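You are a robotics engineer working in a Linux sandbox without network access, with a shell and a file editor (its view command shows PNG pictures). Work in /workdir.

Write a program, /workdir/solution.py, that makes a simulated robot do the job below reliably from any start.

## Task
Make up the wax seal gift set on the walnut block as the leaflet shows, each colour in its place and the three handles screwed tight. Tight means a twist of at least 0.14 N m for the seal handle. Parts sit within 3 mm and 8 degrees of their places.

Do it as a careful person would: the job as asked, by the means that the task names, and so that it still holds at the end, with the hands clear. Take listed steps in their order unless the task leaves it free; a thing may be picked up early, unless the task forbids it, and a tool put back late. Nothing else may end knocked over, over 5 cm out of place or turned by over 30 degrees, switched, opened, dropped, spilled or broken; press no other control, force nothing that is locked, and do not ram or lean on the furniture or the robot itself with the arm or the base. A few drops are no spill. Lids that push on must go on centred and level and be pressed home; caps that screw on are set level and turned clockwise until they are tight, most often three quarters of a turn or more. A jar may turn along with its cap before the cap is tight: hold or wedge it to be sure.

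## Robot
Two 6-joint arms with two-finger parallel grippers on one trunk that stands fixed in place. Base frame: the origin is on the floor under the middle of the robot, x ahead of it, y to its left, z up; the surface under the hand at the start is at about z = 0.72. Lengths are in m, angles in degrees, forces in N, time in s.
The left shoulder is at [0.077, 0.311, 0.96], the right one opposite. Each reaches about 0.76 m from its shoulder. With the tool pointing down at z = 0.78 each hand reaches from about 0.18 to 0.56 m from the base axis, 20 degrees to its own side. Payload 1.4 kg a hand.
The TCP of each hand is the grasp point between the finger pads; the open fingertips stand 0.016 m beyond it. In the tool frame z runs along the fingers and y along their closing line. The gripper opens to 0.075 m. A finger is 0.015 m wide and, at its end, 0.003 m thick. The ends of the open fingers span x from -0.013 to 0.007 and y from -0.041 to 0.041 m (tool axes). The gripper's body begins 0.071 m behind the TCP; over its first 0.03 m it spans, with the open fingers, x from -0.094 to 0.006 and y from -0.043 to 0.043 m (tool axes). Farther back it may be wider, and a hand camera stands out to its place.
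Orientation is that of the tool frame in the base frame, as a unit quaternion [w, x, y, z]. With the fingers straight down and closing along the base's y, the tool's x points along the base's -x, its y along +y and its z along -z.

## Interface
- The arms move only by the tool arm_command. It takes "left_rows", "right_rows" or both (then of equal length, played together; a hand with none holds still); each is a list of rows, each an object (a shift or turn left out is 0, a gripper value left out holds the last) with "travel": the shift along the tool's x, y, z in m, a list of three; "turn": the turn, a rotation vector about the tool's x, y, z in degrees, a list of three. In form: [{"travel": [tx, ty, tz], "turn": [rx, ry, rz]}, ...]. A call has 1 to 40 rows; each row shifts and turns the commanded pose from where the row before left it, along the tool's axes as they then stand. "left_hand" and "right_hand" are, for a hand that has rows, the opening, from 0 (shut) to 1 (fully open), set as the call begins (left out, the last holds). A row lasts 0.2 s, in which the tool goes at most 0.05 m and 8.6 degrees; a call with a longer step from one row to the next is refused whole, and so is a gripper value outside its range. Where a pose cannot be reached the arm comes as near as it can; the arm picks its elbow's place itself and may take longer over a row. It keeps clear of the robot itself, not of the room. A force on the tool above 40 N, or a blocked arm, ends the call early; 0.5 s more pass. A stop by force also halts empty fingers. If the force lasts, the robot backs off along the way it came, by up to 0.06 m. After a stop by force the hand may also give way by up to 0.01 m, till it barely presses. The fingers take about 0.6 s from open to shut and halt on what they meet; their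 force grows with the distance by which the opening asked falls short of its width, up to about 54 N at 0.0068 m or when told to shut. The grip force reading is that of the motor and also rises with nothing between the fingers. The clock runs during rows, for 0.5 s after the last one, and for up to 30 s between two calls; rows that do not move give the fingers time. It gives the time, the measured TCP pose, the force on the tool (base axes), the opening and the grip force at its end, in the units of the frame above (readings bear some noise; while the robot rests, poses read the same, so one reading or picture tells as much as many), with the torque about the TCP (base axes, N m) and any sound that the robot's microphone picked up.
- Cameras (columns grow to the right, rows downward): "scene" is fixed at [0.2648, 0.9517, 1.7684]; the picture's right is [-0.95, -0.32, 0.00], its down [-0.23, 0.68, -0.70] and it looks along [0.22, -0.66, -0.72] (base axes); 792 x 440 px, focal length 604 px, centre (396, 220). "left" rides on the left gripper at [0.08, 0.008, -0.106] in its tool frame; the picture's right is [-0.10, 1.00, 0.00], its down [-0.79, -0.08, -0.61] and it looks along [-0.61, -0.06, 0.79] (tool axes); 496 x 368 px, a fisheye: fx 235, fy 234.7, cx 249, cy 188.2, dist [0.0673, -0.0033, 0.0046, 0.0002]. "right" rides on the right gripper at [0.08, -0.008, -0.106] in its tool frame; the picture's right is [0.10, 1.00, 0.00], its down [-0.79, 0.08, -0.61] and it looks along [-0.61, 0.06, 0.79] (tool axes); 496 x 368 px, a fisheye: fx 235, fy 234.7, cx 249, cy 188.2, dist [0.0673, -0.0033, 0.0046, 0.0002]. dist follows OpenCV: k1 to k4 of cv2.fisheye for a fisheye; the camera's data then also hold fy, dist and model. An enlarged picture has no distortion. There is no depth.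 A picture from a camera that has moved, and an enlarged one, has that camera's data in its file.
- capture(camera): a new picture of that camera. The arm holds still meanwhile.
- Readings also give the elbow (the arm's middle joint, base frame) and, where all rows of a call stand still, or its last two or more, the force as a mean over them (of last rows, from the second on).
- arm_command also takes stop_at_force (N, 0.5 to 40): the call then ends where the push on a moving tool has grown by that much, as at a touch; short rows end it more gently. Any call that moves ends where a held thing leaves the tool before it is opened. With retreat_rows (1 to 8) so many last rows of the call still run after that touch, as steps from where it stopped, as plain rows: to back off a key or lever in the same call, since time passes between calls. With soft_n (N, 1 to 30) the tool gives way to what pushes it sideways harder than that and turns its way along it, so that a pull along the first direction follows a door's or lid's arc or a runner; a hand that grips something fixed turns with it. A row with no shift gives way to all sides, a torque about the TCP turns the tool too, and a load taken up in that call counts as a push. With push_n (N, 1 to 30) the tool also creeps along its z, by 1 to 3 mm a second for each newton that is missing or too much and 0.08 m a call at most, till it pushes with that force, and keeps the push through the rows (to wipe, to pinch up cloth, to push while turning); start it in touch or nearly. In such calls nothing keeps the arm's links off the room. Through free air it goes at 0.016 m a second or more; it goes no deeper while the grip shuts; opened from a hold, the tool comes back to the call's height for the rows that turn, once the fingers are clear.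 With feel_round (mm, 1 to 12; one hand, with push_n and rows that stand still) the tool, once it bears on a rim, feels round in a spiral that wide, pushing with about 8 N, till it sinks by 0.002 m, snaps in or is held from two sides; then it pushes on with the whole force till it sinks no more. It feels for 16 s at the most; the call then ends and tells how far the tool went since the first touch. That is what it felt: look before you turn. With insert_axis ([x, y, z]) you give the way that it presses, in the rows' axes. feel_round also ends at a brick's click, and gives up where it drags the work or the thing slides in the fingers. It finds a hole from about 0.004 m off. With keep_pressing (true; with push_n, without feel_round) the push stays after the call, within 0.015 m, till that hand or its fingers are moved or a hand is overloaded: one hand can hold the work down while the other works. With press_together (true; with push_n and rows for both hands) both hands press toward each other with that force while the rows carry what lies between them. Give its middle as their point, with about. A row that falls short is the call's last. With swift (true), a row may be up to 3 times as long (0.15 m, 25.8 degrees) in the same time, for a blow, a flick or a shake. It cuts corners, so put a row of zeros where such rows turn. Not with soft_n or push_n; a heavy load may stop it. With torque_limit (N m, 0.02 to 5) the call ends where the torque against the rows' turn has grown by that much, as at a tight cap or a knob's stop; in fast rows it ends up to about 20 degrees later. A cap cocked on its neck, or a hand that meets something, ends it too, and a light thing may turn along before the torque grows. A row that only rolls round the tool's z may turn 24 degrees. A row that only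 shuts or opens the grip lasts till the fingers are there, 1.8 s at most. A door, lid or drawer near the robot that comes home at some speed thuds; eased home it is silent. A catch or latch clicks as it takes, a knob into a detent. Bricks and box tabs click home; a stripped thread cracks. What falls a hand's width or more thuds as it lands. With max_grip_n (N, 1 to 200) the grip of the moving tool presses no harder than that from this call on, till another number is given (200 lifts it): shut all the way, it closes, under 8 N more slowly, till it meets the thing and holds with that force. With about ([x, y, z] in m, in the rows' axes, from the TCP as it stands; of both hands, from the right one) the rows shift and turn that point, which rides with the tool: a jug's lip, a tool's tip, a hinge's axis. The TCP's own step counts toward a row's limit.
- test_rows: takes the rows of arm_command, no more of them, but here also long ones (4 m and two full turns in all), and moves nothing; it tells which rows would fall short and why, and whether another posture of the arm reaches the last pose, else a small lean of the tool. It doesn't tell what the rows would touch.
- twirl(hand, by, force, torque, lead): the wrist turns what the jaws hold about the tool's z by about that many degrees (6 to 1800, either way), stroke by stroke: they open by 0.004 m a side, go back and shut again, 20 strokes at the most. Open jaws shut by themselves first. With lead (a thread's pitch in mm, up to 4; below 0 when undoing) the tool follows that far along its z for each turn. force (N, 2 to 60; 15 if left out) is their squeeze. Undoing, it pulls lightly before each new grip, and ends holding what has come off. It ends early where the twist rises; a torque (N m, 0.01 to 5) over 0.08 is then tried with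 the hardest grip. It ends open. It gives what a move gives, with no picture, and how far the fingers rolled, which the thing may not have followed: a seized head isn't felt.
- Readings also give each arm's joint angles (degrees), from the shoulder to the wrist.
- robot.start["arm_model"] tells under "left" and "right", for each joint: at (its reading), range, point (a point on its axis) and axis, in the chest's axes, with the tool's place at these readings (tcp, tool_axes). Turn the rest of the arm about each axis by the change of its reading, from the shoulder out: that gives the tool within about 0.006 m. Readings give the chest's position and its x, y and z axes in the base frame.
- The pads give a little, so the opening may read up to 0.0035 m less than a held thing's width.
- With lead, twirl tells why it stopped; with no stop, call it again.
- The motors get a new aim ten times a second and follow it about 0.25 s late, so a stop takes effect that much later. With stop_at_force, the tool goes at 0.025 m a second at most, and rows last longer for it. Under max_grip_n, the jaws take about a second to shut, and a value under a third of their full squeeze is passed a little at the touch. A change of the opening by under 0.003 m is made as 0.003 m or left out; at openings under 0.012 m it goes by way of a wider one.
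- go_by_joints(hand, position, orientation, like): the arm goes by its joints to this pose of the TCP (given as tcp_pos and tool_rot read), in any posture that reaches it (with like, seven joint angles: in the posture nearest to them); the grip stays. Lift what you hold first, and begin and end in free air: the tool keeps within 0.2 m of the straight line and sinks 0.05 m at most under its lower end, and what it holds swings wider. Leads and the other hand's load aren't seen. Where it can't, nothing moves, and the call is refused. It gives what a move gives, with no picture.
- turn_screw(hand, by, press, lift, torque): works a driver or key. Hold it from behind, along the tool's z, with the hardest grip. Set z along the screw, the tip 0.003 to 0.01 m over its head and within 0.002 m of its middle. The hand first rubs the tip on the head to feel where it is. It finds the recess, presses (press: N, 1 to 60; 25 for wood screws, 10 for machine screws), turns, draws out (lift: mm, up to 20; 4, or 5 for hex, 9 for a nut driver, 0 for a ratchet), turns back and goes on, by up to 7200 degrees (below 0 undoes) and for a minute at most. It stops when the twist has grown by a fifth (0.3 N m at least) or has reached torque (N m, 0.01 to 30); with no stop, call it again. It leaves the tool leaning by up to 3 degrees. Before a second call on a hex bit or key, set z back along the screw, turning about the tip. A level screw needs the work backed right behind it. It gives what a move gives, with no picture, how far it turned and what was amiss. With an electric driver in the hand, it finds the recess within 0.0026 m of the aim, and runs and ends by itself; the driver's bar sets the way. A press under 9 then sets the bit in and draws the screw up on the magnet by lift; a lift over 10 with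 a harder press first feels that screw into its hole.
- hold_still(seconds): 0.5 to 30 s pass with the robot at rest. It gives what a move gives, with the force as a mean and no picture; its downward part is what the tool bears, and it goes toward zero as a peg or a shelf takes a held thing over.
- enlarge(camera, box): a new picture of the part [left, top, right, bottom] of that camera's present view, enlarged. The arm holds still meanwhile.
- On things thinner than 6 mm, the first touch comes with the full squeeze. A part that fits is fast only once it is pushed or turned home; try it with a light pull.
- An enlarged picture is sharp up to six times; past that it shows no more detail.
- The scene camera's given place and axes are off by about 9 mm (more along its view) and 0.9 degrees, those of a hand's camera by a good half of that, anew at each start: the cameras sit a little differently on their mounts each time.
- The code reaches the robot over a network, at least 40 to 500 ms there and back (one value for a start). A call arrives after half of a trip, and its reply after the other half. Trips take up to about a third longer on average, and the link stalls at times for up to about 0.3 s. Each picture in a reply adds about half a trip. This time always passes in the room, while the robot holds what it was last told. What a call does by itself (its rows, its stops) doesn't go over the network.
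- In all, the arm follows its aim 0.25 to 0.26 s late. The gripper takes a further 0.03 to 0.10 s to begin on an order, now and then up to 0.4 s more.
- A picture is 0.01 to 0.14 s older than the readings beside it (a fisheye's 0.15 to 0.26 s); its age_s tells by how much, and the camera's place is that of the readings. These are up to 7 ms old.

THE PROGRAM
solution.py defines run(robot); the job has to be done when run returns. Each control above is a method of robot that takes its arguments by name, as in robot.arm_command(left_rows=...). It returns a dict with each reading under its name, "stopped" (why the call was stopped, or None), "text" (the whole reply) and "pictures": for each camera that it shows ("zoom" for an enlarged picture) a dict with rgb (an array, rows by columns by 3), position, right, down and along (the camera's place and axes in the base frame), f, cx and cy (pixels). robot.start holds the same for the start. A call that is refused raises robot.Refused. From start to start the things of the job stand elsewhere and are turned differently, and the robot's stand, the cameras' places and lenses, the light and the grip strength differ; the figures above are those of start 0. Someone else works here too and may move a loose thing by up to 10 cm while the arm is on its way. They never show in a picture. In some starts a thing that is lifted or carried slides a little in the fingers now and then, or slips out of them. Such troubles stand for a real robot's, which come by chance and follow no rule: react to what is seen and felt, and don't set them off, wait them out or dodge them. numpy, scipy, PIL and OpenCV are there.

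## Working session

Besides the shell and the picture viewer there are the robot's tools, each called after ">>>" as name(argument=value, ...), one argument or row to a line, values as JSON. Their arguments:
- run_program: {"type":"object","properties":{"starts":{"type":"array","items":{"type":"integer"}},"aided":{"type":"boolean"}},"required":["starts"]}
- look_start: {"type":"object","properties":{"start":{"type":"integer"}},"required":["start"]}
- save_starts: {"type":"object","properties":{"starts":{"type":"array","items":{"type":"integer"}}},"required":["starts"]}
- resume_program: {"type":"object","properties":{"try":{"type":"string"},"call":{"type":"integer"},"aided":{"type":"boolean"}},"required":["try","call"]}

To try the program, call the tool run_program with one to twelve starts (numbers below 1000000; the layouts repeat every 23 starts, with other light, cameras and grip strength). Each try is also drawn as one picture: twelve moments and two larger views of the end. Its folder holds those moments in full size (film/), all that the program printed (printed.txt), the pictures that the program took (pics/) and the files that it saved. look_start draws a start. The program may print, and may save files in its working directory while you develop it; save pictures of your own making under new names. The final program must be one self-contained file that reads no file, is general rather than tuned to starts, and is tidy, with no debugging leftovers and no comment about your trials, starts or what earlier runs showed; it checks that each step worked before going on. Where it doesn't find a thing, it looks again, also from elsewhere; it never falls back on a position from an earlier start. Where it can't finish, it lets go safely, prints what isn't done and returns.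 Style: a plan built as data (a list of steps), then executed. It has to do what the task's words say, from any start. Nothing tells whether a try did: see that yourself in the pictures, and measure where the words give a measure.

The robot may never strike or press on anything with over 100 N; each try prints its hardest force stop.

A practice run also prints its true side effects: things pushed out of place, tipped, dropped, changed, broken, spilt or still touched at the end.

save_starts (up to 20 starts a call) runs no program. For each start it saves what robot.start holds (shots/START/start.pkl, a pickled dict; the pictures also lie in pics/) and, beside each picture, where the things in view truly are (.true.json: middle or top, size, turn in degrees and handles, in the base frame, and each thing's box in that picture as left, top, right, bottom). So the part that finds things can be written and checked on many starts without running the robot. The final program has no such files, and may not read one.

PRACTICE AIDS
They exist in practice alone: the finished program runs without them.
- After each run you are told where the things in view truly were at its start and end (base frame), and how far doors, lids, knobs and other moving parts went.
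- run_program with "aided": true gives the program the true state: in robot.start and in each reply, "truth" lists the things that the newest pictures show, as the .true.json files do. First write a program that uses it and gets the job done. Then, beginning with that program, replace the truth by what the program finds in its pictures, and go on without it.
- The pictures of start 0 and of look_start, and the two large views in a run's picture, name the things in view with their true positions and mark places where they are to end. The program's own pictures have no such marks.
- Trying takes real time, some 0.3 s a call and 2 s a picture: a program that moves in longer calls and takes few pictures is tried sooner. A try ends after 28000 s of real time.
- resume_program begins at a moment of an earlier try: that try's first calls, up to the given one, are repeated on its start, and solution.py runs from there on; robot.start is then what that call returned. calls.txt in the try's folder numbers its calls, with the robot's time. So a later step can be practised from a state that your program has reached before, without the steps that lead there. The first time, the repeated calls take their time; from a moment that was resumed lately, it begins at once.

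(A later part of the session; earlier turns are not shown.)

```bash
cd /workdir/dev; cat geo.py vis.py
```

```text
from collections import namedtuple
from contextlib import suppress
from dataclasses import dataclass
from functools import cache, cached_property
from itertools import product

import cv2
import numpy as np
from scipy.interpolate import interp1d
from scipy.spatial import ConvexHull
from scipy.spatial.transform import Rotation

# ---------------------------------------------------------------- geometry

MM = 0.001
X, Y, Z = np.eye(3)


def unit(v):
    v = np.asarray(v, float)
    return v / np.maximum(np.linalg.norm(v, axis=-1, keepdims=True), 1e-12)


def length(v):
    return np.linalg.norm(v, axis=-1)


def shift(p):
    T = np.eye(4)
    T[:3, 3] = p
    return T


def frame(R, p=(0, 0, 0)):
    T = shift(p)
    T[:3, :3] = R
    return T


def turn(vector, about=(0, 0, 0)):
    """Rotation by a vector in degrees about a point."""
    R = cv2.Rodrigues(np.radians(np.asarray(vector, float)))[0]
    return frame(R, about - R @ about)


def turn_of(T):
    return Rotation.from_matrix(T[:3, :3]).as_rotvec(degrees=True)


def inv(T):
    return np.linalg.inv(T)


def apply(T, points):
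    return np.asarray(points) @ T[:3, :3].T + T[:3, 3]


def angle(a, b):
    return np.degrees(np.arccos(np.clip(unit(a) @ unit(b), -1, 1)))


def bearing(v):
    return np.degrees(np.arctan2(v[1], v[0]))


def swing(a, b):
    """Rotation vector of the shortest turn from direction a to direction b."""
    return unit(np.cross(a, b) + 1e-9 * X) * angle(a, b)


def offset(A, B):
    """What takes pose A to pose B: a rotation vector and a shift, in the axes that both are given in."""
    return turn_of(B @ inv(A)), B[:3, 3] - A[:3, 3]


def nudged(T, rotation, travel):
    """Poses turned about their own origins and shifted."""
    moved = turn(rotation) @ T
    moved[..., :3, 3] = T[..., :3, 3] + travel
    return moved


def alike(T, other, mm, degrees):
    """Which poses are near another one."""
    trace = (T[..., :3, :3] * other[:3, :3]).sum((-1, -2))
    return (length(T[..., :3, 3] - other[:3, 3]) < mm * MM) & (trace > 1 + 2 * np.cos(np.radians(degrees)))


def polygon(sides, inner, phase=0.0):
    a = np.radians(phase + (np.arange(sides) + 0.5) * 360 / sides)
    return inner / np.cos(np.pi / sides) * np.stack([np.cos(a), np.sin(a)], 1)


def rectangle(x, y):
    return np.array([[x, y], [-x, y], [-x, -y], [x, -y]]) / 2


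def ring(outline, z):
    return np.c_[outline, np.full(len(outline), z)]


def spread(A, B, gap):
    """Points about a gap apart on the segments A-B, and the segment of each."""
    count = np.maximum(1, np.round(length(B - A) / gap)).astype(int)
    index = np.repeat(np.arange(len(A)), count)
    part = (np.arange(count.sum()) - np.repeat(np.cumsum(count) - count, count) + 0.5) / count[index]
    return A[index] + (B - A)[index] * part[:, None], index


class Solid:
    """A convex body, whose square edges may be rounded."""

    def __init__(self, corners, rounding=0.0):
        hull, self.rounding = ConvexHull(corners), rounding
        self.corners = hull.points[hull.vertices]
        self.planes = hull.equations[np.unique(hull.equations.round(5) + 0.0, axis=0, return_index=True)[1]]
        face = np.repeat(np.arange(len(hull.simplices)), 3)
        k = np.tile(np.arange(3), len(hull.simplices))
        other = hull.neighbors[face, k]
        bend = (hull.equations[face, :3] * hull.equations[other, :3]).sum(1)
        keep = (face < other) & (bend < 0.9999)
        self.ends = [hull.points[hull.simplices[face, (k + i) % 3]][keep] for i in (1, 2)]
        self.sides = hull.equations[face[keep]], hull.equations[other[keep]]
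        self.sharp = bend[keep] < 0.6
        self.middle = self.corners.mean(0)
        self.radius = length(self.corners - self.middle).max()

    def distance(self, points):
        return (points @ self.planes[:, :3].T + self.planes[:, 3]).max(-1)

    def entry(self, eye, points):
        """How far from the eye to each point the line of sight enters the body (inf where it misses)."""
        start = self.planes @ np.r_[eye, 1]
        slope = (points - eye) @ self.planes[:, :3].T + 1e-12
        t = -start / slope
        enter, leave = np.where(slope < 0, t, 0).max(1), np.where(slope > 0, t, np.inf).min(1)
        return np.where(enter < leave, enter, np.inf)

    def edges(self, eye, gap):
        """Points on the edges that face the eye, their directions, and which of them lie on the outline."""
        first, second = (side @ np.r_[eye, 1] > 0 for side in self.sides)
        keep = (first != second) | (first & self.sharp)
        A, B = (end[keep] for end in self.ends)
        points, i = spread(A, B, gap * np.clip(length(B - A) / (30 * MM), 1, 3))
        along = unit(B - A)[i]
        along *= np.sign((np.cross(points - eye, along) * (self.middle - points)).sum(1))[:, None]
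        inward, outline = unit(np.cross(points - eye, along)), (first != second)[keep][i]
        cut = sum(abs((side[keep][i, :3] * inward).sum(1)) for side in self.sides) - 1
        return points + inward * (self.rounding * outline * cut)[:, None], along, outline


def prism(outline, low, high, rounding=0.0):
    return Solid(np.r_[ring(outline, low), ring(outline, high)] * MM, rounding * MM)


def lathe(*profile, sides=28):
    return Solid(np.concatenate([ring(polygon(sides, r), z) for z, r in profile]) * MM)


def box(low, high):
    return Solid(np.array(np.meshgrid(*zip(low, high))).reshape(3, -1).T * MM)


class Shape:
    """A rigid thing made of convex bodies."""

    def __init__(self, *solids):
        self.solids = solids
        self.corners = np.concatenate([s.corners for s in solids])
        self.middle = np.r_[self.corners[:, :2].mean(0), (self.corners[:, 2].min() + self.corners[:, 2].max()) / 2]
        self.radius = length(self.corners - self.middle).max()

    @cached_property
    def surface(self):
        """Points a few millimetres apart all over the thing."""
        points = [self.corners]
        for solid in self.solids:
            steps = [np.linspace(a, b, int((b - a) / (3.5 * MM)) + 2) for a, b in zip(solid.corners.min(0), solid.corners.max(0))]
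            grid = np.array(list(product(*steps)))
            depth = grid @ solid.planes[:, :3].T + solid.planes[:, 3]
            onto = grid - solid.planes[depth.argmax(1), :3] * depth.max(1, keepdims=True)
            points.append(onto[(abs(depth.max(1)) < 2 * MM) & (solid.distance(onto) < 0.2 * MM)])
        return np.concatenate(points)

    def distance(self, points):
        return np.min([s.distance(points) for s in self.solids], 0)

    def entry(self, eye, points):
        return np.min([s.entry(eye, points) for s in self.solids], 0)

    def edges(self, eye, gap):
        """Visible edge points; along an outline the thing lies to the right in the picture."""
        found = []
        for solid in self.solids:
            points, along, outline = solid.edges(eye, gap)
            beside = points - 0.2 * MM * unit(np.cross(points - eye, along))
            entry = np.min([np.full(len(points), np.inf)]
                           + [s.entry(eye, beside) for s in self.solids if s is not solid], 0)
            keep = (entry > 1.005) & (np.isinf(entry) | (entry > 1.02) | ~outline)
            found.append((points[keep], along[keep], (outline & np.isinf(entry))[keep]))
        return [np.concatenate(x) for x in zip(*found)]


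# ---------------------------------------------------------------- pictures

GAMMA = 1.5
TONES = np.float32([[0.3, 2, 0], [0.5, -2, 1.5], [0.2, 0, -1.5]]) / GAMMA

# Where each colour lies in the plane of red over green and green over blue.
PALETTE = {
    "plain": [(0, 0.05), (0.3, 0.4), (0.55, 0.55), (0.62, 0.65), (0.65, 0.3), (1.0, 0.35), (-0.1, 0.15)],
    "red": [(2.1, 0.05), (1.65, 0.05), (1.7, 0.35)],
    "green": [(-1.1, 0.5), (-0.85, 0.45), (-0.58, 0.3), (-0.45, 0.62), (-0.1, 0.65)],
    "blue": [(-0.6, -0.72), (-0.35, -0.45), (-0.05, -0.48)],
    "purple": [(0.9, -0.85), (0.65, -0.6), (0.95, -0.58)],
    "teal": [(-1.25, 0), (-0.8, 0)],
    "pink": [(1.05, -0.17), (0.8, -0.1)],
    "gold": [(0.5, 1.55), (0.5, 1.1), (0.2, 0.95), (0.8, 1.3), (1.05, 1.9)],
}


@cache
def nearness(colour, faded):
    """A table over the colour plane: 1 where this colour is the nearest by far, 0 where another is.

    A faded colour, as glare leaves it, has only to be told from the plain ones."""
    grid = np.dstack(np.meshgrid(*[np.arange(-2.5, 2.5, 0.05)] * 2))
    own, others = PALETTE[colour], [spot for name in PALETTE if name != colour for spot in PALETTE[name]]
    if faded:
        own, others = np.r_[own, np.array(own[:2]) * 0.5, np.array(own[:1]) * 0.3], PALETTE["plain"] + PALETTE["gold"]
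    own, others = (length(grid[:, :, None] - np.array(spots)).min(2) for spots in (own, others))
    return np.clip(0.5 + 2 * (others - own), 0, 1).astype(np.float32)


def sample(image, pixels):
    grid = pixels.astype(np.float32).reshape(len(pixels), -1, 2)
    values = cv2.remap(image, grid, None, cv2.INTER_LINEAR, borderMode=cv2.BORDER_REPLICATE)
    return values.reshape(pixels.shape[:-1] + image.shape[2:])


class View:
    """An enlarged picture. tone holds log brightness, red over green and green over blue."""

    def __init__(self, picture, pose):
        self.rgb, self.pose = picture["rgb"], pose
        self.f, self.centre = picture["f"], np.array([picture["cx"], picture["cy"]]) - 0.5
        self.light = cv2.GaussianBlur((self.rgb.astype(np.float32) + 15) ** GAMMA, (0, 0), 0.8)
        self.tone = np.log(self.light) @ TONES
        self.outline = cache(self.outline)

    @property
    def eye(self):
        return self.pose[:3, 3]

    def likeness(self, colour, faded=False):
        bright = self.tone[..., 0]
        if colour == "pale":
            return np.clip(2 * (bright - np.percentile(bright, 25) - 0.15), 0, 1)
        if colour == "white":
            tint = length(self.tone[..., 1:] - np.float32([0.1, 0.15]))
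            return np.clip(5 * (bright - np.median(bright) - 0.15), 0, 1) * np.clip(2.7 - 9 * tint, 0, 1)
        like = sample(nearness(colour, faded and colour != "gold"), (self.tone[..., 1:] + 2.5) / 0.05)
        glare = (self.rgb[..., 1] > 225) * (self.tone[..., 1] < 0.15) * np.clip(0.5 + 2 * self.tone[..., 2], 0, 1)
        return np.maximum(like, glare) if colour == "gold" else like

    def outline(self, colour):
        """What lies inside the outline of a part of this colour, brass included; a tea light's cup has none of its own."""
        return None if colour == "white" else np.maximum(self.likeness(colour, faded=True), self.likeness("gold"))

    def pixels(self, points):
        local = (points - self.eye) @ self.pose[:3, :3]
        return local[..., :2] / np.maximum(local[..., 2:], 1e-3) * self.f + self.centre

    def rays(self, pixels):
        flat = (np.asarray(pixels, float) - self.centre) / self.f
        return unit(np.concatenate([flat, np.ones_like(flat[..., :1])], -1) @ self.pose[:3, :3].T)

    def on_level(self, pixels, z):
        rays = self.rays(pixels)
        return self.eye + rays * (z - self.eye[2]) / np.minimum(rays[..., 2:], -1e-3)

    def shows(self, pixels, border=3):
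        return ((pixels > border) & (pixels < np.array(self.rgb.shape[1::-1]) - 1 - border)).all(-1)

    def hidden(self, points, things):
        hidden = np.zeros(len(points), bool)
        for shape, T in things:
            back = inv(T)
            hidden |= shape.entry(apply(back, self.eye), apply(back, points)) < 0.99
        return hidden


def edge_marks(view, shape, T, likeness, blockers, span):
    """Looks across every visible edge of a shape for steps in the picture."""
    gap = max(0.6 * MM, 5 * length(T[:3, 3] - view.eye) / view.f)
    points, along, outline = shape.edges(apply(inv(T), view.eye), gap)
    points, along = apply(T, points), along @ T[:3, :3].T
    pixels = view.pixels(points)
    keep = view.shows(pixels)
    keep[keep] = ~view.hidden(points[keep], blockers)
    if keep.sum() < 12:
        return None
    points, along, outline, pixels = points[keep], along[keep], outline[keep], pixels[keep]
    tangent = unit(view.pixels(points + 1e-4 * along) - pixels)
    normal = tangent[:, ::-1] * [-1, 1]
    steps = np.arange(-np.ceil(span) - 4, np.ceil(span) + 5)
    line = pixels[:, None] + steps[:, None] * normal[:, None]
    light = np.mean([sample(view.light, line + k * tangent[:, None]) for k in (-2, 0, 2)], 0)
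    change = length((light[:, 2:] - light[:, :-2]) / cv2.blur(light, (11, 1))[:, 1:-1] @ TONES)
    before, peak, after = change[:, 2:-4], change[:, 3:-3], change[:, 4:-2]
    place = steps[4:-4] + 0.5 * np.clip((before - after) / np.minimum(before - 2 * peak + after, -1e-6), -1, 1)
    weight = (peak >= before) * (peak > after) * peak ** 2 / (peak ** 2 + 0.07 ** 2) * (peak > 0.025)
    if likeness is not None:
        like = sample(likeness, line)
        inside, outside = like[:, 7:-1], like[:, 1:-7]
        weight = weight * np.where(outline[:, None], np.clip(0.2 + 0.3 * inside + inside - outside, 0.03, 1), 0.7)
    return points, normal, place, weight


def fit(view, shape, T, turns, shifts, blockers, likeness=None, span=12.0, expected=None, pivot=None):
    """Moves a shape till its edges lie on the picture's, and tells what share of them do.

    turns (degrees, about the pivot) and shifts (mm) tell how far it is likely to be from the expected pose:
    one number, one for each axis, or three directions as columns."""
    pivot = shift(shape.middle if pivot is None else pivot)
    expected = (T if expected is None else expected) @ pivot
    turns, shifts = (np.array(v) if np.ndim(v) == 2 else np.eye(3) * v for v in (turns, shifts))
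    widths = [span * 0.6 ** i for i in range(12) if span * 0.6 ** i > 1.2] + [1.0, 0.8]
    for width in widths:
        marks = edge_marks(view, shape, T, likeness, blockers, 2.5 * width)
        if marks is None:
            return T, 0.0
        points, normal, place, weight = marks
        local = (points - view.eye) @ view.pose[:3, :3]
        pull = np.c_[normal, -(normal * local[:, :2]).sum(1) / local[:, 2]] * view.f / local[:, 2:]
        pull = pull @ view.pose[:3, :3].T
        J = np.c_[np.cross(points - (T @ pivot)[:3, 3], pull) @ np.radians(turns), pull @ shifts * MM]
        rotation, travel = offset(T @ pivot, expected)
        home = np.r_[inv(turns) @ rotation, inv(shifts) @ travel / MM]
        step = np.zeros(6)
        for _ in range(4):
            near = weight * np.exp(-0.5 * ((place - (J @ step)[:, None]) / width) ** 2)
            total = near.sum(1) + 1e-9
            trust = total / (total + 0.15) / (2.0 * width) ** 2
            target = (near * place).sum(1) / total
            step = np.linalg.solve(J.T @ (J * trust[:, None]) + np.eye(6), J.T @ (trust * target) + home)
        T = nudged(T @ pivot, turns @ step[:3], shifts @ step[3:] * MM) @ inv(pivot)
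    return T, float((weight * np.exp(-0.5 * ((place - (J @ step)[:, None]) / 1.2) ** 2)).max(1).mean())
```

```bash
cd /workdir/dev; cat things.py hand.py
```

```text
# ---------------------------------------------------------------- the kit
# Sizes are in mm. Places are given in the block's frame: from the middle of its top, x from the lettering to
# the far edge, z up.

TABLE, POCKET_DEPTH = -28 * MM, 6.8 * MM
POCKETS = {
    "slot 1": ((0, 105), lambda e: rectangle(91.7 + 2 * e, 14.2 + 2 * e)),
    "slot 2": ((0, 75), lambda e: rectangle(91.7 + 2 * e, 14.2 + 2 * e)),
    "slot 3": ((0, 45), lambda e: rectangle(91.7 + 2 * e, 14.2 + 2 * e)),
    "slot 4": ((0, 15), lambda e: rectangle(91.7 + 2 * e, 14.2 + 2 * e)),
    "round pocket": ((-36, -98), lambda e: polygon(16, 19.8 + e)),
    "triangular pocket": ((-32, -40), lambda e: polygon(3, 10.5 + e, 180)),
    "hexagonal pocket": ((36, -100), lambda e: polygon(6, 14 + e)),
    "square pocket": ((36, -40), lambda e: polygon(4, 12.5 + e)),
}
BOARD, PEG_STRIP = box((-120, -370, -28), (120, 370, -19)), box((20, -355, -19), (70, -175, -13))
FRAME, BLOCK = box((-88, -143, -19), (88, 143, -10)), box((-75, -130, -10), (75, 130, 0))
PEGS = [prism(polygon(8, 3) + (45, y), -13, -4) for y in (-200, -265, -330)]


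class Fixture(Shape):
    """The block in its frame on the board. Of the pockets, the rims show and a part of the pale floors."""

    def __init__(self):
        super().__init__(BOARD, PEG_STRIP, FRAME, BLOCK, *PEGS)
        self.feet = [ring(rectangle(151.5, 261.5), -10.3) * MM, ring(rectangle(176, 286), -19) * MM]
        self.rings = [[ring(outline(e) + middle, z) * MM for e, z in ((0, -6.6), (0, -1), (0.75, 0))]
                      for middle, outline in POCKETS.values()]

    def edges(self, eye, gap):
        def sides(loop):
            return unit(np.roll(loop, -1, 0) - loop)

        def depth_inside(points, loop):
            seen = eye + (points - eye) * (loop[0, 2] - eye[2]) / (points[:, 2:] - eye[2])
            return ((seen[:, None] - loop) * np.cross(Z, sides(loop))).sum(-1).min(1)

        points, along, _ = super().edges(eye, gap)
        found = [(points, along, np.zeros(len(points), bool))]
        for loop in self.feet:
            points, i = spread(loop, np.roll(loop, -1, 0), 3 * gap)
            keep = RAISED.entry(eye, points) > 0.99
            found.append((points[keep], sides(loop)[i][keep], np.zeros(keep.sum(), bool)))
        for loops in self.rings:
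            for loop in loops:
                points, i = spread(loop, np.roll(loop, -1, 0), gap)
                inside = [depth_inside(points, other) for other in loops if other is not loop]
                pale = np.min(inside, 0) > 0
                keep = pale | ((loop is loops[2]) & (inside[0] < -3 * MM))
                found.append((points[keep], -sides(loop)[i][keep], pale[keep]))
        return [np.concatenate(x) for x in zip(*found)]


class Relief:
    """The heights of what is on the table, on a grid of millimetres."""
    HALF = np.array([420, 640])

    def __init__(self, things=(), heights=None):
        self.heights = np.full(2 * self.HALF, TABLE, np.float32) if heights is None else heights.copy()
        for shape, T in things:
            for solid in shape.solids:
                corners = self.cells(apply(T, solid.corners))
                i, j = np.mgrid[tuple(slice(c.min(), c.max() + 1) for c in corners)]
                planes = solid.planes @ inv(T)
                side = (np.dstack([i, j]) - self.HALF) * MM @ planes[:, :2].T + planes[:, 3]
                level = -side / np.where(abs(planes[:, 2]) < 1e-6, 1e-6, planes[:, 2])
                top, bottom = level[..., planes[:, 2] > -1e-6].min(-1), level[..., planes[:, 2] <= -1e-6].max(-1)
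                self.heights[i, j] = np.maximum(self.heights[i, j], np.where(top > bottom, top, TABLE))

    def cells(self, points):
        return tuple(np.clip(np.rint(points[..., k] / MM).astype(int) + n, 0, 2 * n - 1) for k, n in enumerate(self.HALF))

    def pocketed(self):
        heights = self.heights.copy()
        for middle, outline in POCKETS.values():
            cv2.fillConvexPoly(heights, np.int32(np.rint(outline(0) + middle + self.HALF))[:, ::-1], -POCKET_DEPTH)
        return Relief(heights=heights)

    def widened(self, mm):
        return Relief(heights=(cv2.dilate if mm > 0 else cv2.erode)(self.heights, np.ones((2 * abs(mm) + 1,) * 2)))

    def gap(self, points):
        return points[..., 2] - self.heights[self.cells(points)]

    def landings(self, points, direction, ahead):
        """The distances ahead at which points that go in a direction touch down."""
        down = self.gap(points + ahead[:, None, None] * direction).min(1) <= 0
        return ahead[1:][down[1:] & ~down[:-1]]


FIXTURE, RAISED, HERE = Fixture(), Shape(BOARD, FRAME, BLOCK), np.eye(4)
FLOORS = Shape(*[prism(outline(-1) + middle, -4, -3) for middle, outline in POCKETS.values()])
GROUND = Relief([(FIXTURE, HERE)])
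SURFACE = GROUND.pocketed()
FOOTING = SURFACE.widened(-2)


def tilted(tilt, headings):
    return [(turn(Z * heading) @ turn(Y * tilt))[:3, 2] for heading in headings]


def spins(count, axis=Z, about=(0, 0, 0)):
    return np.array([turn(axis * 360 * i / count, about) for i in range(count)])


# Where a part may be pinched. The place is a frame on the part with the pads closing along y and the tool coming
# down z, leaning by one of the angles. The fingertips go this deep below it; None puts the pads' middle on it.
# A part that yields rolls into line with pads that meet it askew.
Pinch = namedtuple("Pinch", "place width gap angles depth yields cost")


class Form:
    """A kind of part. rests and leanings are its directions that point up when it lies level or against something,
    turns are those that leave it as it was, slides those that leave most of its edges in line, and from its tips
    it falls back by itself when it is let go."""
    tips, slides, stable, play = [], [], 1, 2.5 * MM

    def lean(self, T):
        return min(angle(T[2, :3], up) for up in self.rests)

    def usual(self, T):
        return np.interp(T[2, :3] @ self.rests[0], [-0.9, -0.1, 1], [0.55, 0.88, 1])

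    def as_felt(self, hold, width):
        """The hold that agrees with the width between the fingers."""
        return hold

    def apart(self, A, B):
        """The angle between two poses."""
        traces = (A[:3, :3].T @ B[:3, :3] * self.turns[:, :3, :3]).sum((1, 2))
        return np.degrees(np.arccos(np.clip((traces.max() - 1) / 2, -1, 1)))


class Stick(Form):
    shape = skin = Shape(prism(rectangle(90, 13), 0, 15, rounding=1.4))
    rests, leanings, yaw_step, guesses = [Z, Y], [unit(Z + Y), unit(Z - Y)], 6, 4
    turns = (spins(2)[:, None] @ spins(2, X, shape.middle)).reshape(-1, 4, 4)
    tips, stable, squeeze = [30 * X, -30 * X], 2, 20
    slides = [shift(11 * MM * X), shift(-11 * MM * X)]
    pinches = [Pinch(shift([x * MM, 0, 7.5 * MM]) @ turn(X * roll) @ shift(Z * height / 2 * MM), width, 7,
                     range(-45, 61, 15), depth, True, abs(x) / 50 + (7 - depth) / 2)
               for x in (-24, 0, 24) for roll, width, height, depth in
               ((0, 13, 15, 7), (0, 13, 15, 4.5), (90, 15, 13, 6), (90, 15, 13, 3.5))]

    def as_felt(self, hold, width):
        return hold if (abs(hold[1, 1]) > 0.7) == (width < 14 * MM) else turn(X * 90, self.shape.middle) @ hold


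class TeaLight(Form):
    shape, skin = Shape(lathe((0, 18.55), (15.8, 18.55))), Shape(lathe((15.3, 18.55), (15.8, 18.55)))
    rests, leanings, yaw_step, guesses = [Z], tilted(22, [0]), 45, 5
    turns, squeeze = spins(36), 10
    pinches = [Pinch(shift(16 * MM * Z), 38, 8, range(-30, 51, 10), 8, False, 0)]


class Die(Form):
    yaw_step, guesses, squeeze, stable, tips = 12, 10, 40, 2, [30 * X, -30 * X, 30 * Y, -30 * Y]

    def __init__(self, sides, inner, phase=0):
        stud = lathe((16, 3.95), (23.5, 3.95), (25, 2.95), sides=20)
        self.shape = self.skin = Shape(prism(polygon(sides, inner, phase), 0, 16, rounding=0.3), stud)
        headings = np.linspace(0, 360 / sides, 12 // sides, endpoint=False)
        self.rests = [Z] + tilted(90, [phase + 180])
        self.leanings = tilted(21, headings) + tilted(42, headings) + tilted(150, headings[::2])
        self.turns = spins(sides)
        by_stud = [Pinch(shift(25 * MM * Z) @ turn(Z * spin), 7.9, 4.5, range(-60, 101, 10), 8, False, 0)
                   for spin in range(0, 360 // sides, 15)]
        edge = turn(Z * (phase + 180)) @ shift(np.array([inner * (2 if sides == 3 else 1), 0, 8]) * MM) @ turn(Y * 90)
        by_faces = [Pinch(edge @ turn(Z * spin), 16, 6, range(-45, 46, 15), 13 if sides == 3 else 6.5, True, 1)
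                    for spin in (90, -90)]
        by_sides = [Pinch(shift(8 * MM * Z) @ turn(X * flip) @ shift(8 * MM * Z) @ turn(Z * (phase + spin)),
                          inner * (3 if sides == 3 else 2), 6, range(-45, 61, 15), 10, False, 2)
                    for flip in (0, 180) for spin in (90, -90)]
        self.pinches = by_stud + by_faces + by_sides


class Handle(Form):
    shape = Shape(lathe((0, 7.9), (12, 7.9)), lathe((12, 7.9), (16.5, 9.4), (26, 6.9)),
                  lathe((26, 6.9), (50, 13.45), (66, 13.45), (70, 11.3), (75, 5.9)))
    skin = Shape(*shape.solids[1:])
    rests, leanings, yaw_step, guesses = tilted(83, [0]) + [Z], tilted(105, [0]), 10, 5
    turns, tips, squeeze, play = spins(60), [18 * Y, -18 * Y], 40, 4 * MM
    pinches = [Pinch(shift(58 * MM * Z), 27, 11, [*range(-150, -29, 15), *range(15, 151, 9)], None, False, 0)]
    pinches += [Pinch(shift(55 * MM * Z) @ turn(Y * 90) @ turn(Z * spin), 27, 6, range(-45, 46, 9), depth, False, cost)
                for depth, cost in ((6, 3), (1, 4.5), (-2, 7)) for spin in (0, 180)]


Part = namedtuple("Part", "name colour form")
STICK, HANDLE = Stick(), Handle()
PARTS = {part.name: part for part in [
    Part("red stick", "red", STICK), Part("green stick", "green", STICK),
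    Part("blue stick", "blue", STICK), Part("purple stick", "purple", STICK),
    Part("tea light", "white", TeaLight()),
    Part("pink handle", "pink", HANDLE), Part("teal handle", "teal", HANDLE), Part("yellow handle", "gold", HANDLE),
    Part("triangular die", "gold", Die(3, 10, 180)), Part("square die", "gold", Die(4, 12)),
    Part("hexagonal die", "gold", Die(6, 13.5)),
]}


# ---------------------------------------------------------------- the robot

SIDE = {"left": 1.0, "right": -1.0}
JOINT_RANGE = np.array([[-140, 140], [-88, 118], [16, 175], [-88, 88], [-88, 88], [-118, 118]], float)
UPPER_ARM, FOREARM, ELBOW_KINK = 0.264, 0.2523, 13.77
WRIST = np.array([-0.044, 0, -0.1663])
PADS = np.array([-2, 0, 7]) * MM
FULL_OPENING, PAD_GIVE = 0.075, 0.033 * MM


def finger_solids(side):
    """A finger whose pad lies at y = 0, from sections (z, x from, x to, y from, y to)."""
    sections = [(16, -4.3, 5, 0, 2), (14, -6.8, 6.5, 0, 2.7), (-12, -29, 6.5, 0, 7.5), (-53, -80, 6.5, 3.8, 25)]
    corners = [[(x, side * y, z) for x in (a, b) for y in (c, d)] for z, a, b, c, d in sections]
    return [Solid(np.concatenate(part) * MM) for part in (corners[:3], corners[2:])]


FINGERS = {side: Shape(*finger_solids(side)) for side in (-1, 1)}
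PALM = Shape(box((-90, -43, -101), (8, 43, -62)))
BODY = Shape(*PALM.solids, box((55, -28, -135), (106, 28, -92)), prism(polygon(8, 30) - (44, 0), -330, -101))


def tool_pose(p, heading=0.0, lean=0.0):
    """Fingers down, turned to a heading and leaning out along it, with the camera behind."""
    return shift(p) @ turn(Z * heading) @ turn(Y * (180 - lean))


def hub(name):
    return np.array([0.06, 0.3 * SIDE[name], 0.96])


def joint_angles(name, T):
    x, z = T[..., :3, 0], T[..., :3, 2]
    wrist = T[..., :3, 3] + T[..., :3, :3] @ WRIST - hub(name)
    outward = unit(wrist * [1, 1, 0])
    pitch = np.arctan2((z * outward).sum(-1), z[..., 2]) % (2 * np.pi)
    out = (wrist * outward).sum(-1) - 0.02 - 0.074 * np.sin(pitch)
    up = wrist[..., 2] - 0.074 * np.cos(pitch)
    upper, fore = UPPER_ARM, FOREARM
    cosine = (out ** 2 + up ** 2 - upper ** 2 - fore ** 2) / (2 * upper * fore)
    bend = np.arccos(np.clip(cosine, -1, 1))
    shoulder = np.arctan2(out, up) - np.arctan2(fore * np.sin(bend), upper + fore * np.cos(bend))
    elbow = bend + np.radians(ELBOW_KINK)
    level = np.cos(pitch)[..., None] * outward - np.sin(pitch)[..., None] * Z
    return np.degrees(np.stack([
        np.arctan2(wrist[..., 1], wrist[..., 0]), shoulder, elbow - np.maximum(cosine - 1, 0), pitch - shoulder - elbow,
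        np.arcsin(np.clip((z * np.cross(Z, outward)).sum(-1), -1, 1)),
        np.arctan2((np.cross(level, x) * z).sum(-1), (level * x).sum(-1))], -1))


def pose_at(name, angles):
    base, shoulder, elbow, wrist, side, roll = angles
    arm = shift(hub(name)) @ turn(Z * base) @ shift(0.02 * X) @ turn(Y * shoulder)
    arm = arm @ shift(UPPER_ARM * Z) @ turn(Y * (elbow - ELBOW_KINK)) @ shift(FOREARM * Z) @ turn(Y * (wrist + ELBOW_KINK))
    return arm @ shift(0.074 * Z) @ turn(-X * side) @ turn(Z * roll) @ shift(-WRIST)


def bent(name, T, by):
    """Where a tool pose goes when the joints turn on by some degrees."""
    angles = joint_angles(name, T)
    return pose_at(name, angles + by) @ inv(pose_at(name, angles)) @ T


def blend(A, B, part):
    rotation, travel = offset(A, B)
    return nudged(A, rotation * part, travel * part)


def between(A, B, step=0.04, degrees=7.5):
    rotation, travel = offset(A, B)
    count = int(max(1, np.ceil(length(travel) / step), np.ceil(length(rotation) / degrees)))
    return [blend(A, B, (i + 1) / count) for i in range(count)]


def paced(name, chain, pace):
    """The rows, call by call, that go along a chain of poses with a gentle start and end.

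    No joint turns faster than the pace, and the elbow the slower the straighter it is."""
    angles = joint_angles(name, np.array(chain))
    angles[:, 2] = 100 * np.log(np.maximum(angles[:, 2] - ELBOW_KINK, 8))
    turns = abs(np.diff(angles, axis=0)).max(1).clip(0, 60)
    clock, ramp = np.r_[0, np.cumsum(np.maximum(1, turns / pace))], int(min(turns.max(), pace) / 2.5)
    calls = int(np.ceil(clock[-1] / (40 - ramp)))
    ticks = np.arange(int(np.ceil(clock[-1] / calls)) + ramp) + 1
    progress = np.r_[0, np.cumsum(np.tile(np.minimum(ticks, ticks[::-1]).clip(0, ramp + 1), calls))]
    places = np.interp(progress / progress[-1] * clock[-1], clock, range(len(chain)))
    poses = np.array([blend(chain[int(at)], chain[int(np.ceil(at))], at % 1) for at in places])
    rows = [{"travel": S[:3, 3].tolist(), "turn": turn_of(S).tolist()} for S in inv(poses[:-1]) @ poses[1:]]
    return [rows[i:i + len(ticks)] for i in range(0, len(rows), len(ticks))]


class Setback(Exception):
    """A step has not worked."""


Load = namedtuple("Load", "part hold width")


class Hand:
    """One arm with its camera.

    Its poses are true ones in the block's frame. They follow from the readings by where the robot stands (base),
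    what the joints' readings lack (bias) and what the last picture showed beyond that (error)."""

    def __init__(self, robot, name):
        self.robot, self.name, self.reply = robot, name, robot.start
        self.lens = robot.start["pictures"][name]
        self.base, self.bias, self.error = np.eye(4), np.zeros(6), np.zeros((2, 3))
        self.doubt, self.anchors = np.diag([30.0, 30, 30, 5, 3, 3, 3, 3, 3]) ** 2, []
        self.aim, self.load, self.parked = self.reading, None, False
        axes = np.array([self.lens[k] for k in ("right", "down", "along")]).T
        self.mount = inv(self.reading) @ frame(Rotation.from_matrix(axes).as_matrix(), self.lens["position"])

    def read(self, what):
        return self.reply[f"{self.name}_{what}"]

    @property
    def reading(self):
        return frame(Rotation.from_quat(np.roll(self.read("tool_rot"), -1)).as_matrix(), self.read("tcp_pos"))

    @property
    def pose(self):
        return nudged(self.reckoned(), *self.error)

    @property
    def width(self):
        return self.read("width")

    @property
    def holding(self):
        return self.load is not None and self.width > 3 * MM

    def reckoned(self, more=0):
        return self.base @ bent(self.name, self.reading, self.bias + more)

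    def as_read(self, T):
        return bent(self.name, inv(self.base) @ nudged(T, *-self.error), -self.bias)

    def correct(self, tool, anchor):
        """Takes a pose for the true one. An anchor in a new posture also improves base and bias, by a Kalman step."""
        def gap(T):
            rotation, travel = offset(self.reckoned(), T)
            return np.r_[travel / MM, rotation]

        angles, at_ease = joint_angles(self.name, self.reading), length(offset(self.reading, self.aim)[1]) < 4 * MM
        if anchor and at_ease and all(abs(angles - other).max() > 8 for other in self.anchors):
            H = np.c_[np.eye(6)[:, :3], np.transpose([gap(self.reckoned(more)) for more in np.eye(6)])]
            gain = self.doubt @ H.T @ inv(H @ self.doubt @ H.T + np.diag([1.5] * 3 + [0.45] * 3) ** 2)
            step = gain @ gap(tool)
            self.base, self.bias = shift(step[:3] * MM) @ self.base, self.bias + step[3:]
            self.doubt = self.doubt - gain @ H @ self.doubt
            self.anchors.append(angles)
        self.error = np.array(offset(self.reckoned(), tool))

    def outward(self, point):
        """The level way from the shoulder to a point."""
        return (point - apply(self.base, hub(self.name))) * [1, 1, 0]

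    def angles(self, T):
        return joint_angles(self.name, inv(self.base) @ T) - self.bias

    def room(self, T):
        """Degrees left to the nearest joint's end or to the robot's body, or mm to the full reach; below zero it is out of reach."""
        angles = self.angles(T)
        inward, bend = -SIDE[self.name] * angles[..., 0], angles[..., 2] - ELBOW_KINK
        body = np.minimum(70 - inward, 170 - angles[..., 2] - np.maximum(inward, 12))
        joints = np.minimum(angles - JOINT_RANGE[:, 0], JOINT_RANGE[:, 1] - angles).min(-1)
        return np.min([joints, body, 0.0157 * bend * abs(bend) + 2], 0)

    def gripper(self):
        return [(FINGERS[s], self.pose @ shift(s * Y * self.width / 2)) for s in (-1, 1)] + [(PALM, self.pose)]

    def carried(self):
        return [(self.load.part.form.shape, self.pose @ inv(self.load.hold))] if self.load else []

    def command(self, rows, opening=None, **options):
        if opening is not None:
            options[f"{self.name}_hand"] = float(np.clip(opening / FULL_OPENING, 0, 1))
        self.parked, self.reply = False, self.robot.arm_command(**{f"{self.name}_rows": rows}, **options)
        if self.reply["stopped"]:
            self.aim = self.reading
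        if self.load and abs(self.width - self.load.width) > 5 * MM:
            self.load = self.load._replace(width=self.width)
            raise Setback(f"the {self.load.part.name} has slipped")
        if self.reply["stopped"] and "stop_at_force" not in options:
            raise Setback(f"the {self.name} arm was stopped: {self.reply['stopped']}")

    def settle(self):
        for _ in range(5):
            before = self.reading
            self.command([{}])
            if alike(self.reading, before, 0.4, 0.25):
                return

    def follow(self, poses, pace=10, pressing=False, **options):
        """Leads the tool through poses. In free air, a part of what it then lags behind its aim is made up for."""
        chain = [self.aim]
        for T in poses if len(poses) else [self.pose]:
            chain += between(chain[-1], self.as_read(T), 0.047, 8.2)
        calls, self.aim = paced(self.name, chain, pace), chain[-1]
        for rows in calls:
            self.command(rows, **options)
            if self.reply["stopped"]:
                break
        self.settle()
        if not pressing:
            rotation, travel = offset(self.reading, self.aim)
            self.aim = nudged(self.reading, (0.7 * rotation).clip(-0.6, 0.6), (0.7 * travel).clip(-2 * MM, 2 * MM))

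    def move(self, T, step=0.02, **options):
        self.follow(between(self.pose, T, step), **options)

    def shut(self, force):
        self.command([{}] * 3, 0, max_grip_n=force)

    def open(self, opening):
        self.load = None
        self.command([{}] * 3, opening)

    def arc(self, *vias):
        """Poses from here through some others with the joints turning evenly, within their ranges."""
        angles, path = self.angles(np.array([self.pose, *vias])), []
        angles[1:-1] = angles[1:-1].clip(JOINT_RANGE[:, 0] + 5, JOINT_RANGE[:, 1] - 5)
        for first, last in zip(angles, angles[1:]):
            count, excess = 1, 1
            while excess >= 1 and abs(last - first).max() > 0.1:
                count = int(np.ceil(count * excess * 1.01))
                poses = [self.base @ pose_at(self.name, q + self.bias) for q in np.linspace(first, last, count)]
                excess = max(max(length(r) / 8, length(p) / 0.045) for r, p in map(offset, poses, poses[1:]))
                path += poses[1:] * int(excess < 1)
        return path

    def vantages(self, point, distance, aside=0):
        """Poses that show a point above the fingertips, with costs that favour near and steep views."""
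        found = []
        for factor, above, lean in product((1, 1.2, 1.45, 1.75), (21, 31), range(-10, 50, 5)):
            T = tool_pose([0, 0, 0], bearing(self.outward(point)) + aside, lean)
            sight = T @ self.mount @ turn(X * above) @ shift(Z * distance * factor)
            T = shift(point - sight[:3, 3]) @ T
            if self.room(T) > 20:
                found.append((factor / abs(sight[2, 2]) ** 1.5 + 0.03 * above, T))
        return sorted(found, key=lambda f: f[0])

    def look(self, point, radius):
        """An enlarged picture of what lies round a point."""
        local = apply(inv(self.pose @ self.mount), point)
        off_axis = min(np.arctan2(length(local[:2]), local[2]), 1.0)
        bent = off_axis * np.polyval(np.r_[self.lens["dist"][::-1], 1], off_axis ** 2)
        pixel = unit(local[:2]) * bent * self.lens["f"] + [self.lens["cx"], self.lens["cy"]]
        half = np.clip(np.arctan2(radius, length(local)) * self.lens["f"], 40, 110)
        middle = np.clip(pixel, half, np.array(self.lens["rgb"].shape[1::-1]) - half)
        return self.enlarge(np.r_[middle - half, middle + half])

    def enlarge(self, window):
        picture = self.robot.enlarge(camera=self.name, box=[int(v) for v in window])["pictures"]["zoom"]
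        return View(picture, self.pose @ self.mount)

    def calibrate(self):
        """Finds how the camera sits on its mount from where the open fingertips show."""
        view, tool = self.enlarge([149, 130, 349, 330]), self.pose
        dark = np.clip((np.percentile(view.tone[..., 0], 85) - 0.35 - view.tone[..., 0]) / 0.4, 0, 1)
        fingers = Shape(*[Solid(s.corners + side * Y * self.width / 2) for side in FINGERS for s in FINGERS[side].solids])
        roots = [(Shape(box((-90, -80, -101), (8, 80, -35))), tool)]
        T, score = max((fit(view, fingers, tool @ shift(np.array([x, y, 0]) * MM), 0.2, 6, roots, dark, 14, tool, np.zeros(3))
                        for x, y in product(range(-10, 11, 5), repeat=2)), key=lambda f: f[1])
        if score > 0.35:
            self.mount = inv(T @ shift(0.9 * MM * Z)) @ view.pose
        return score > 0.35
```

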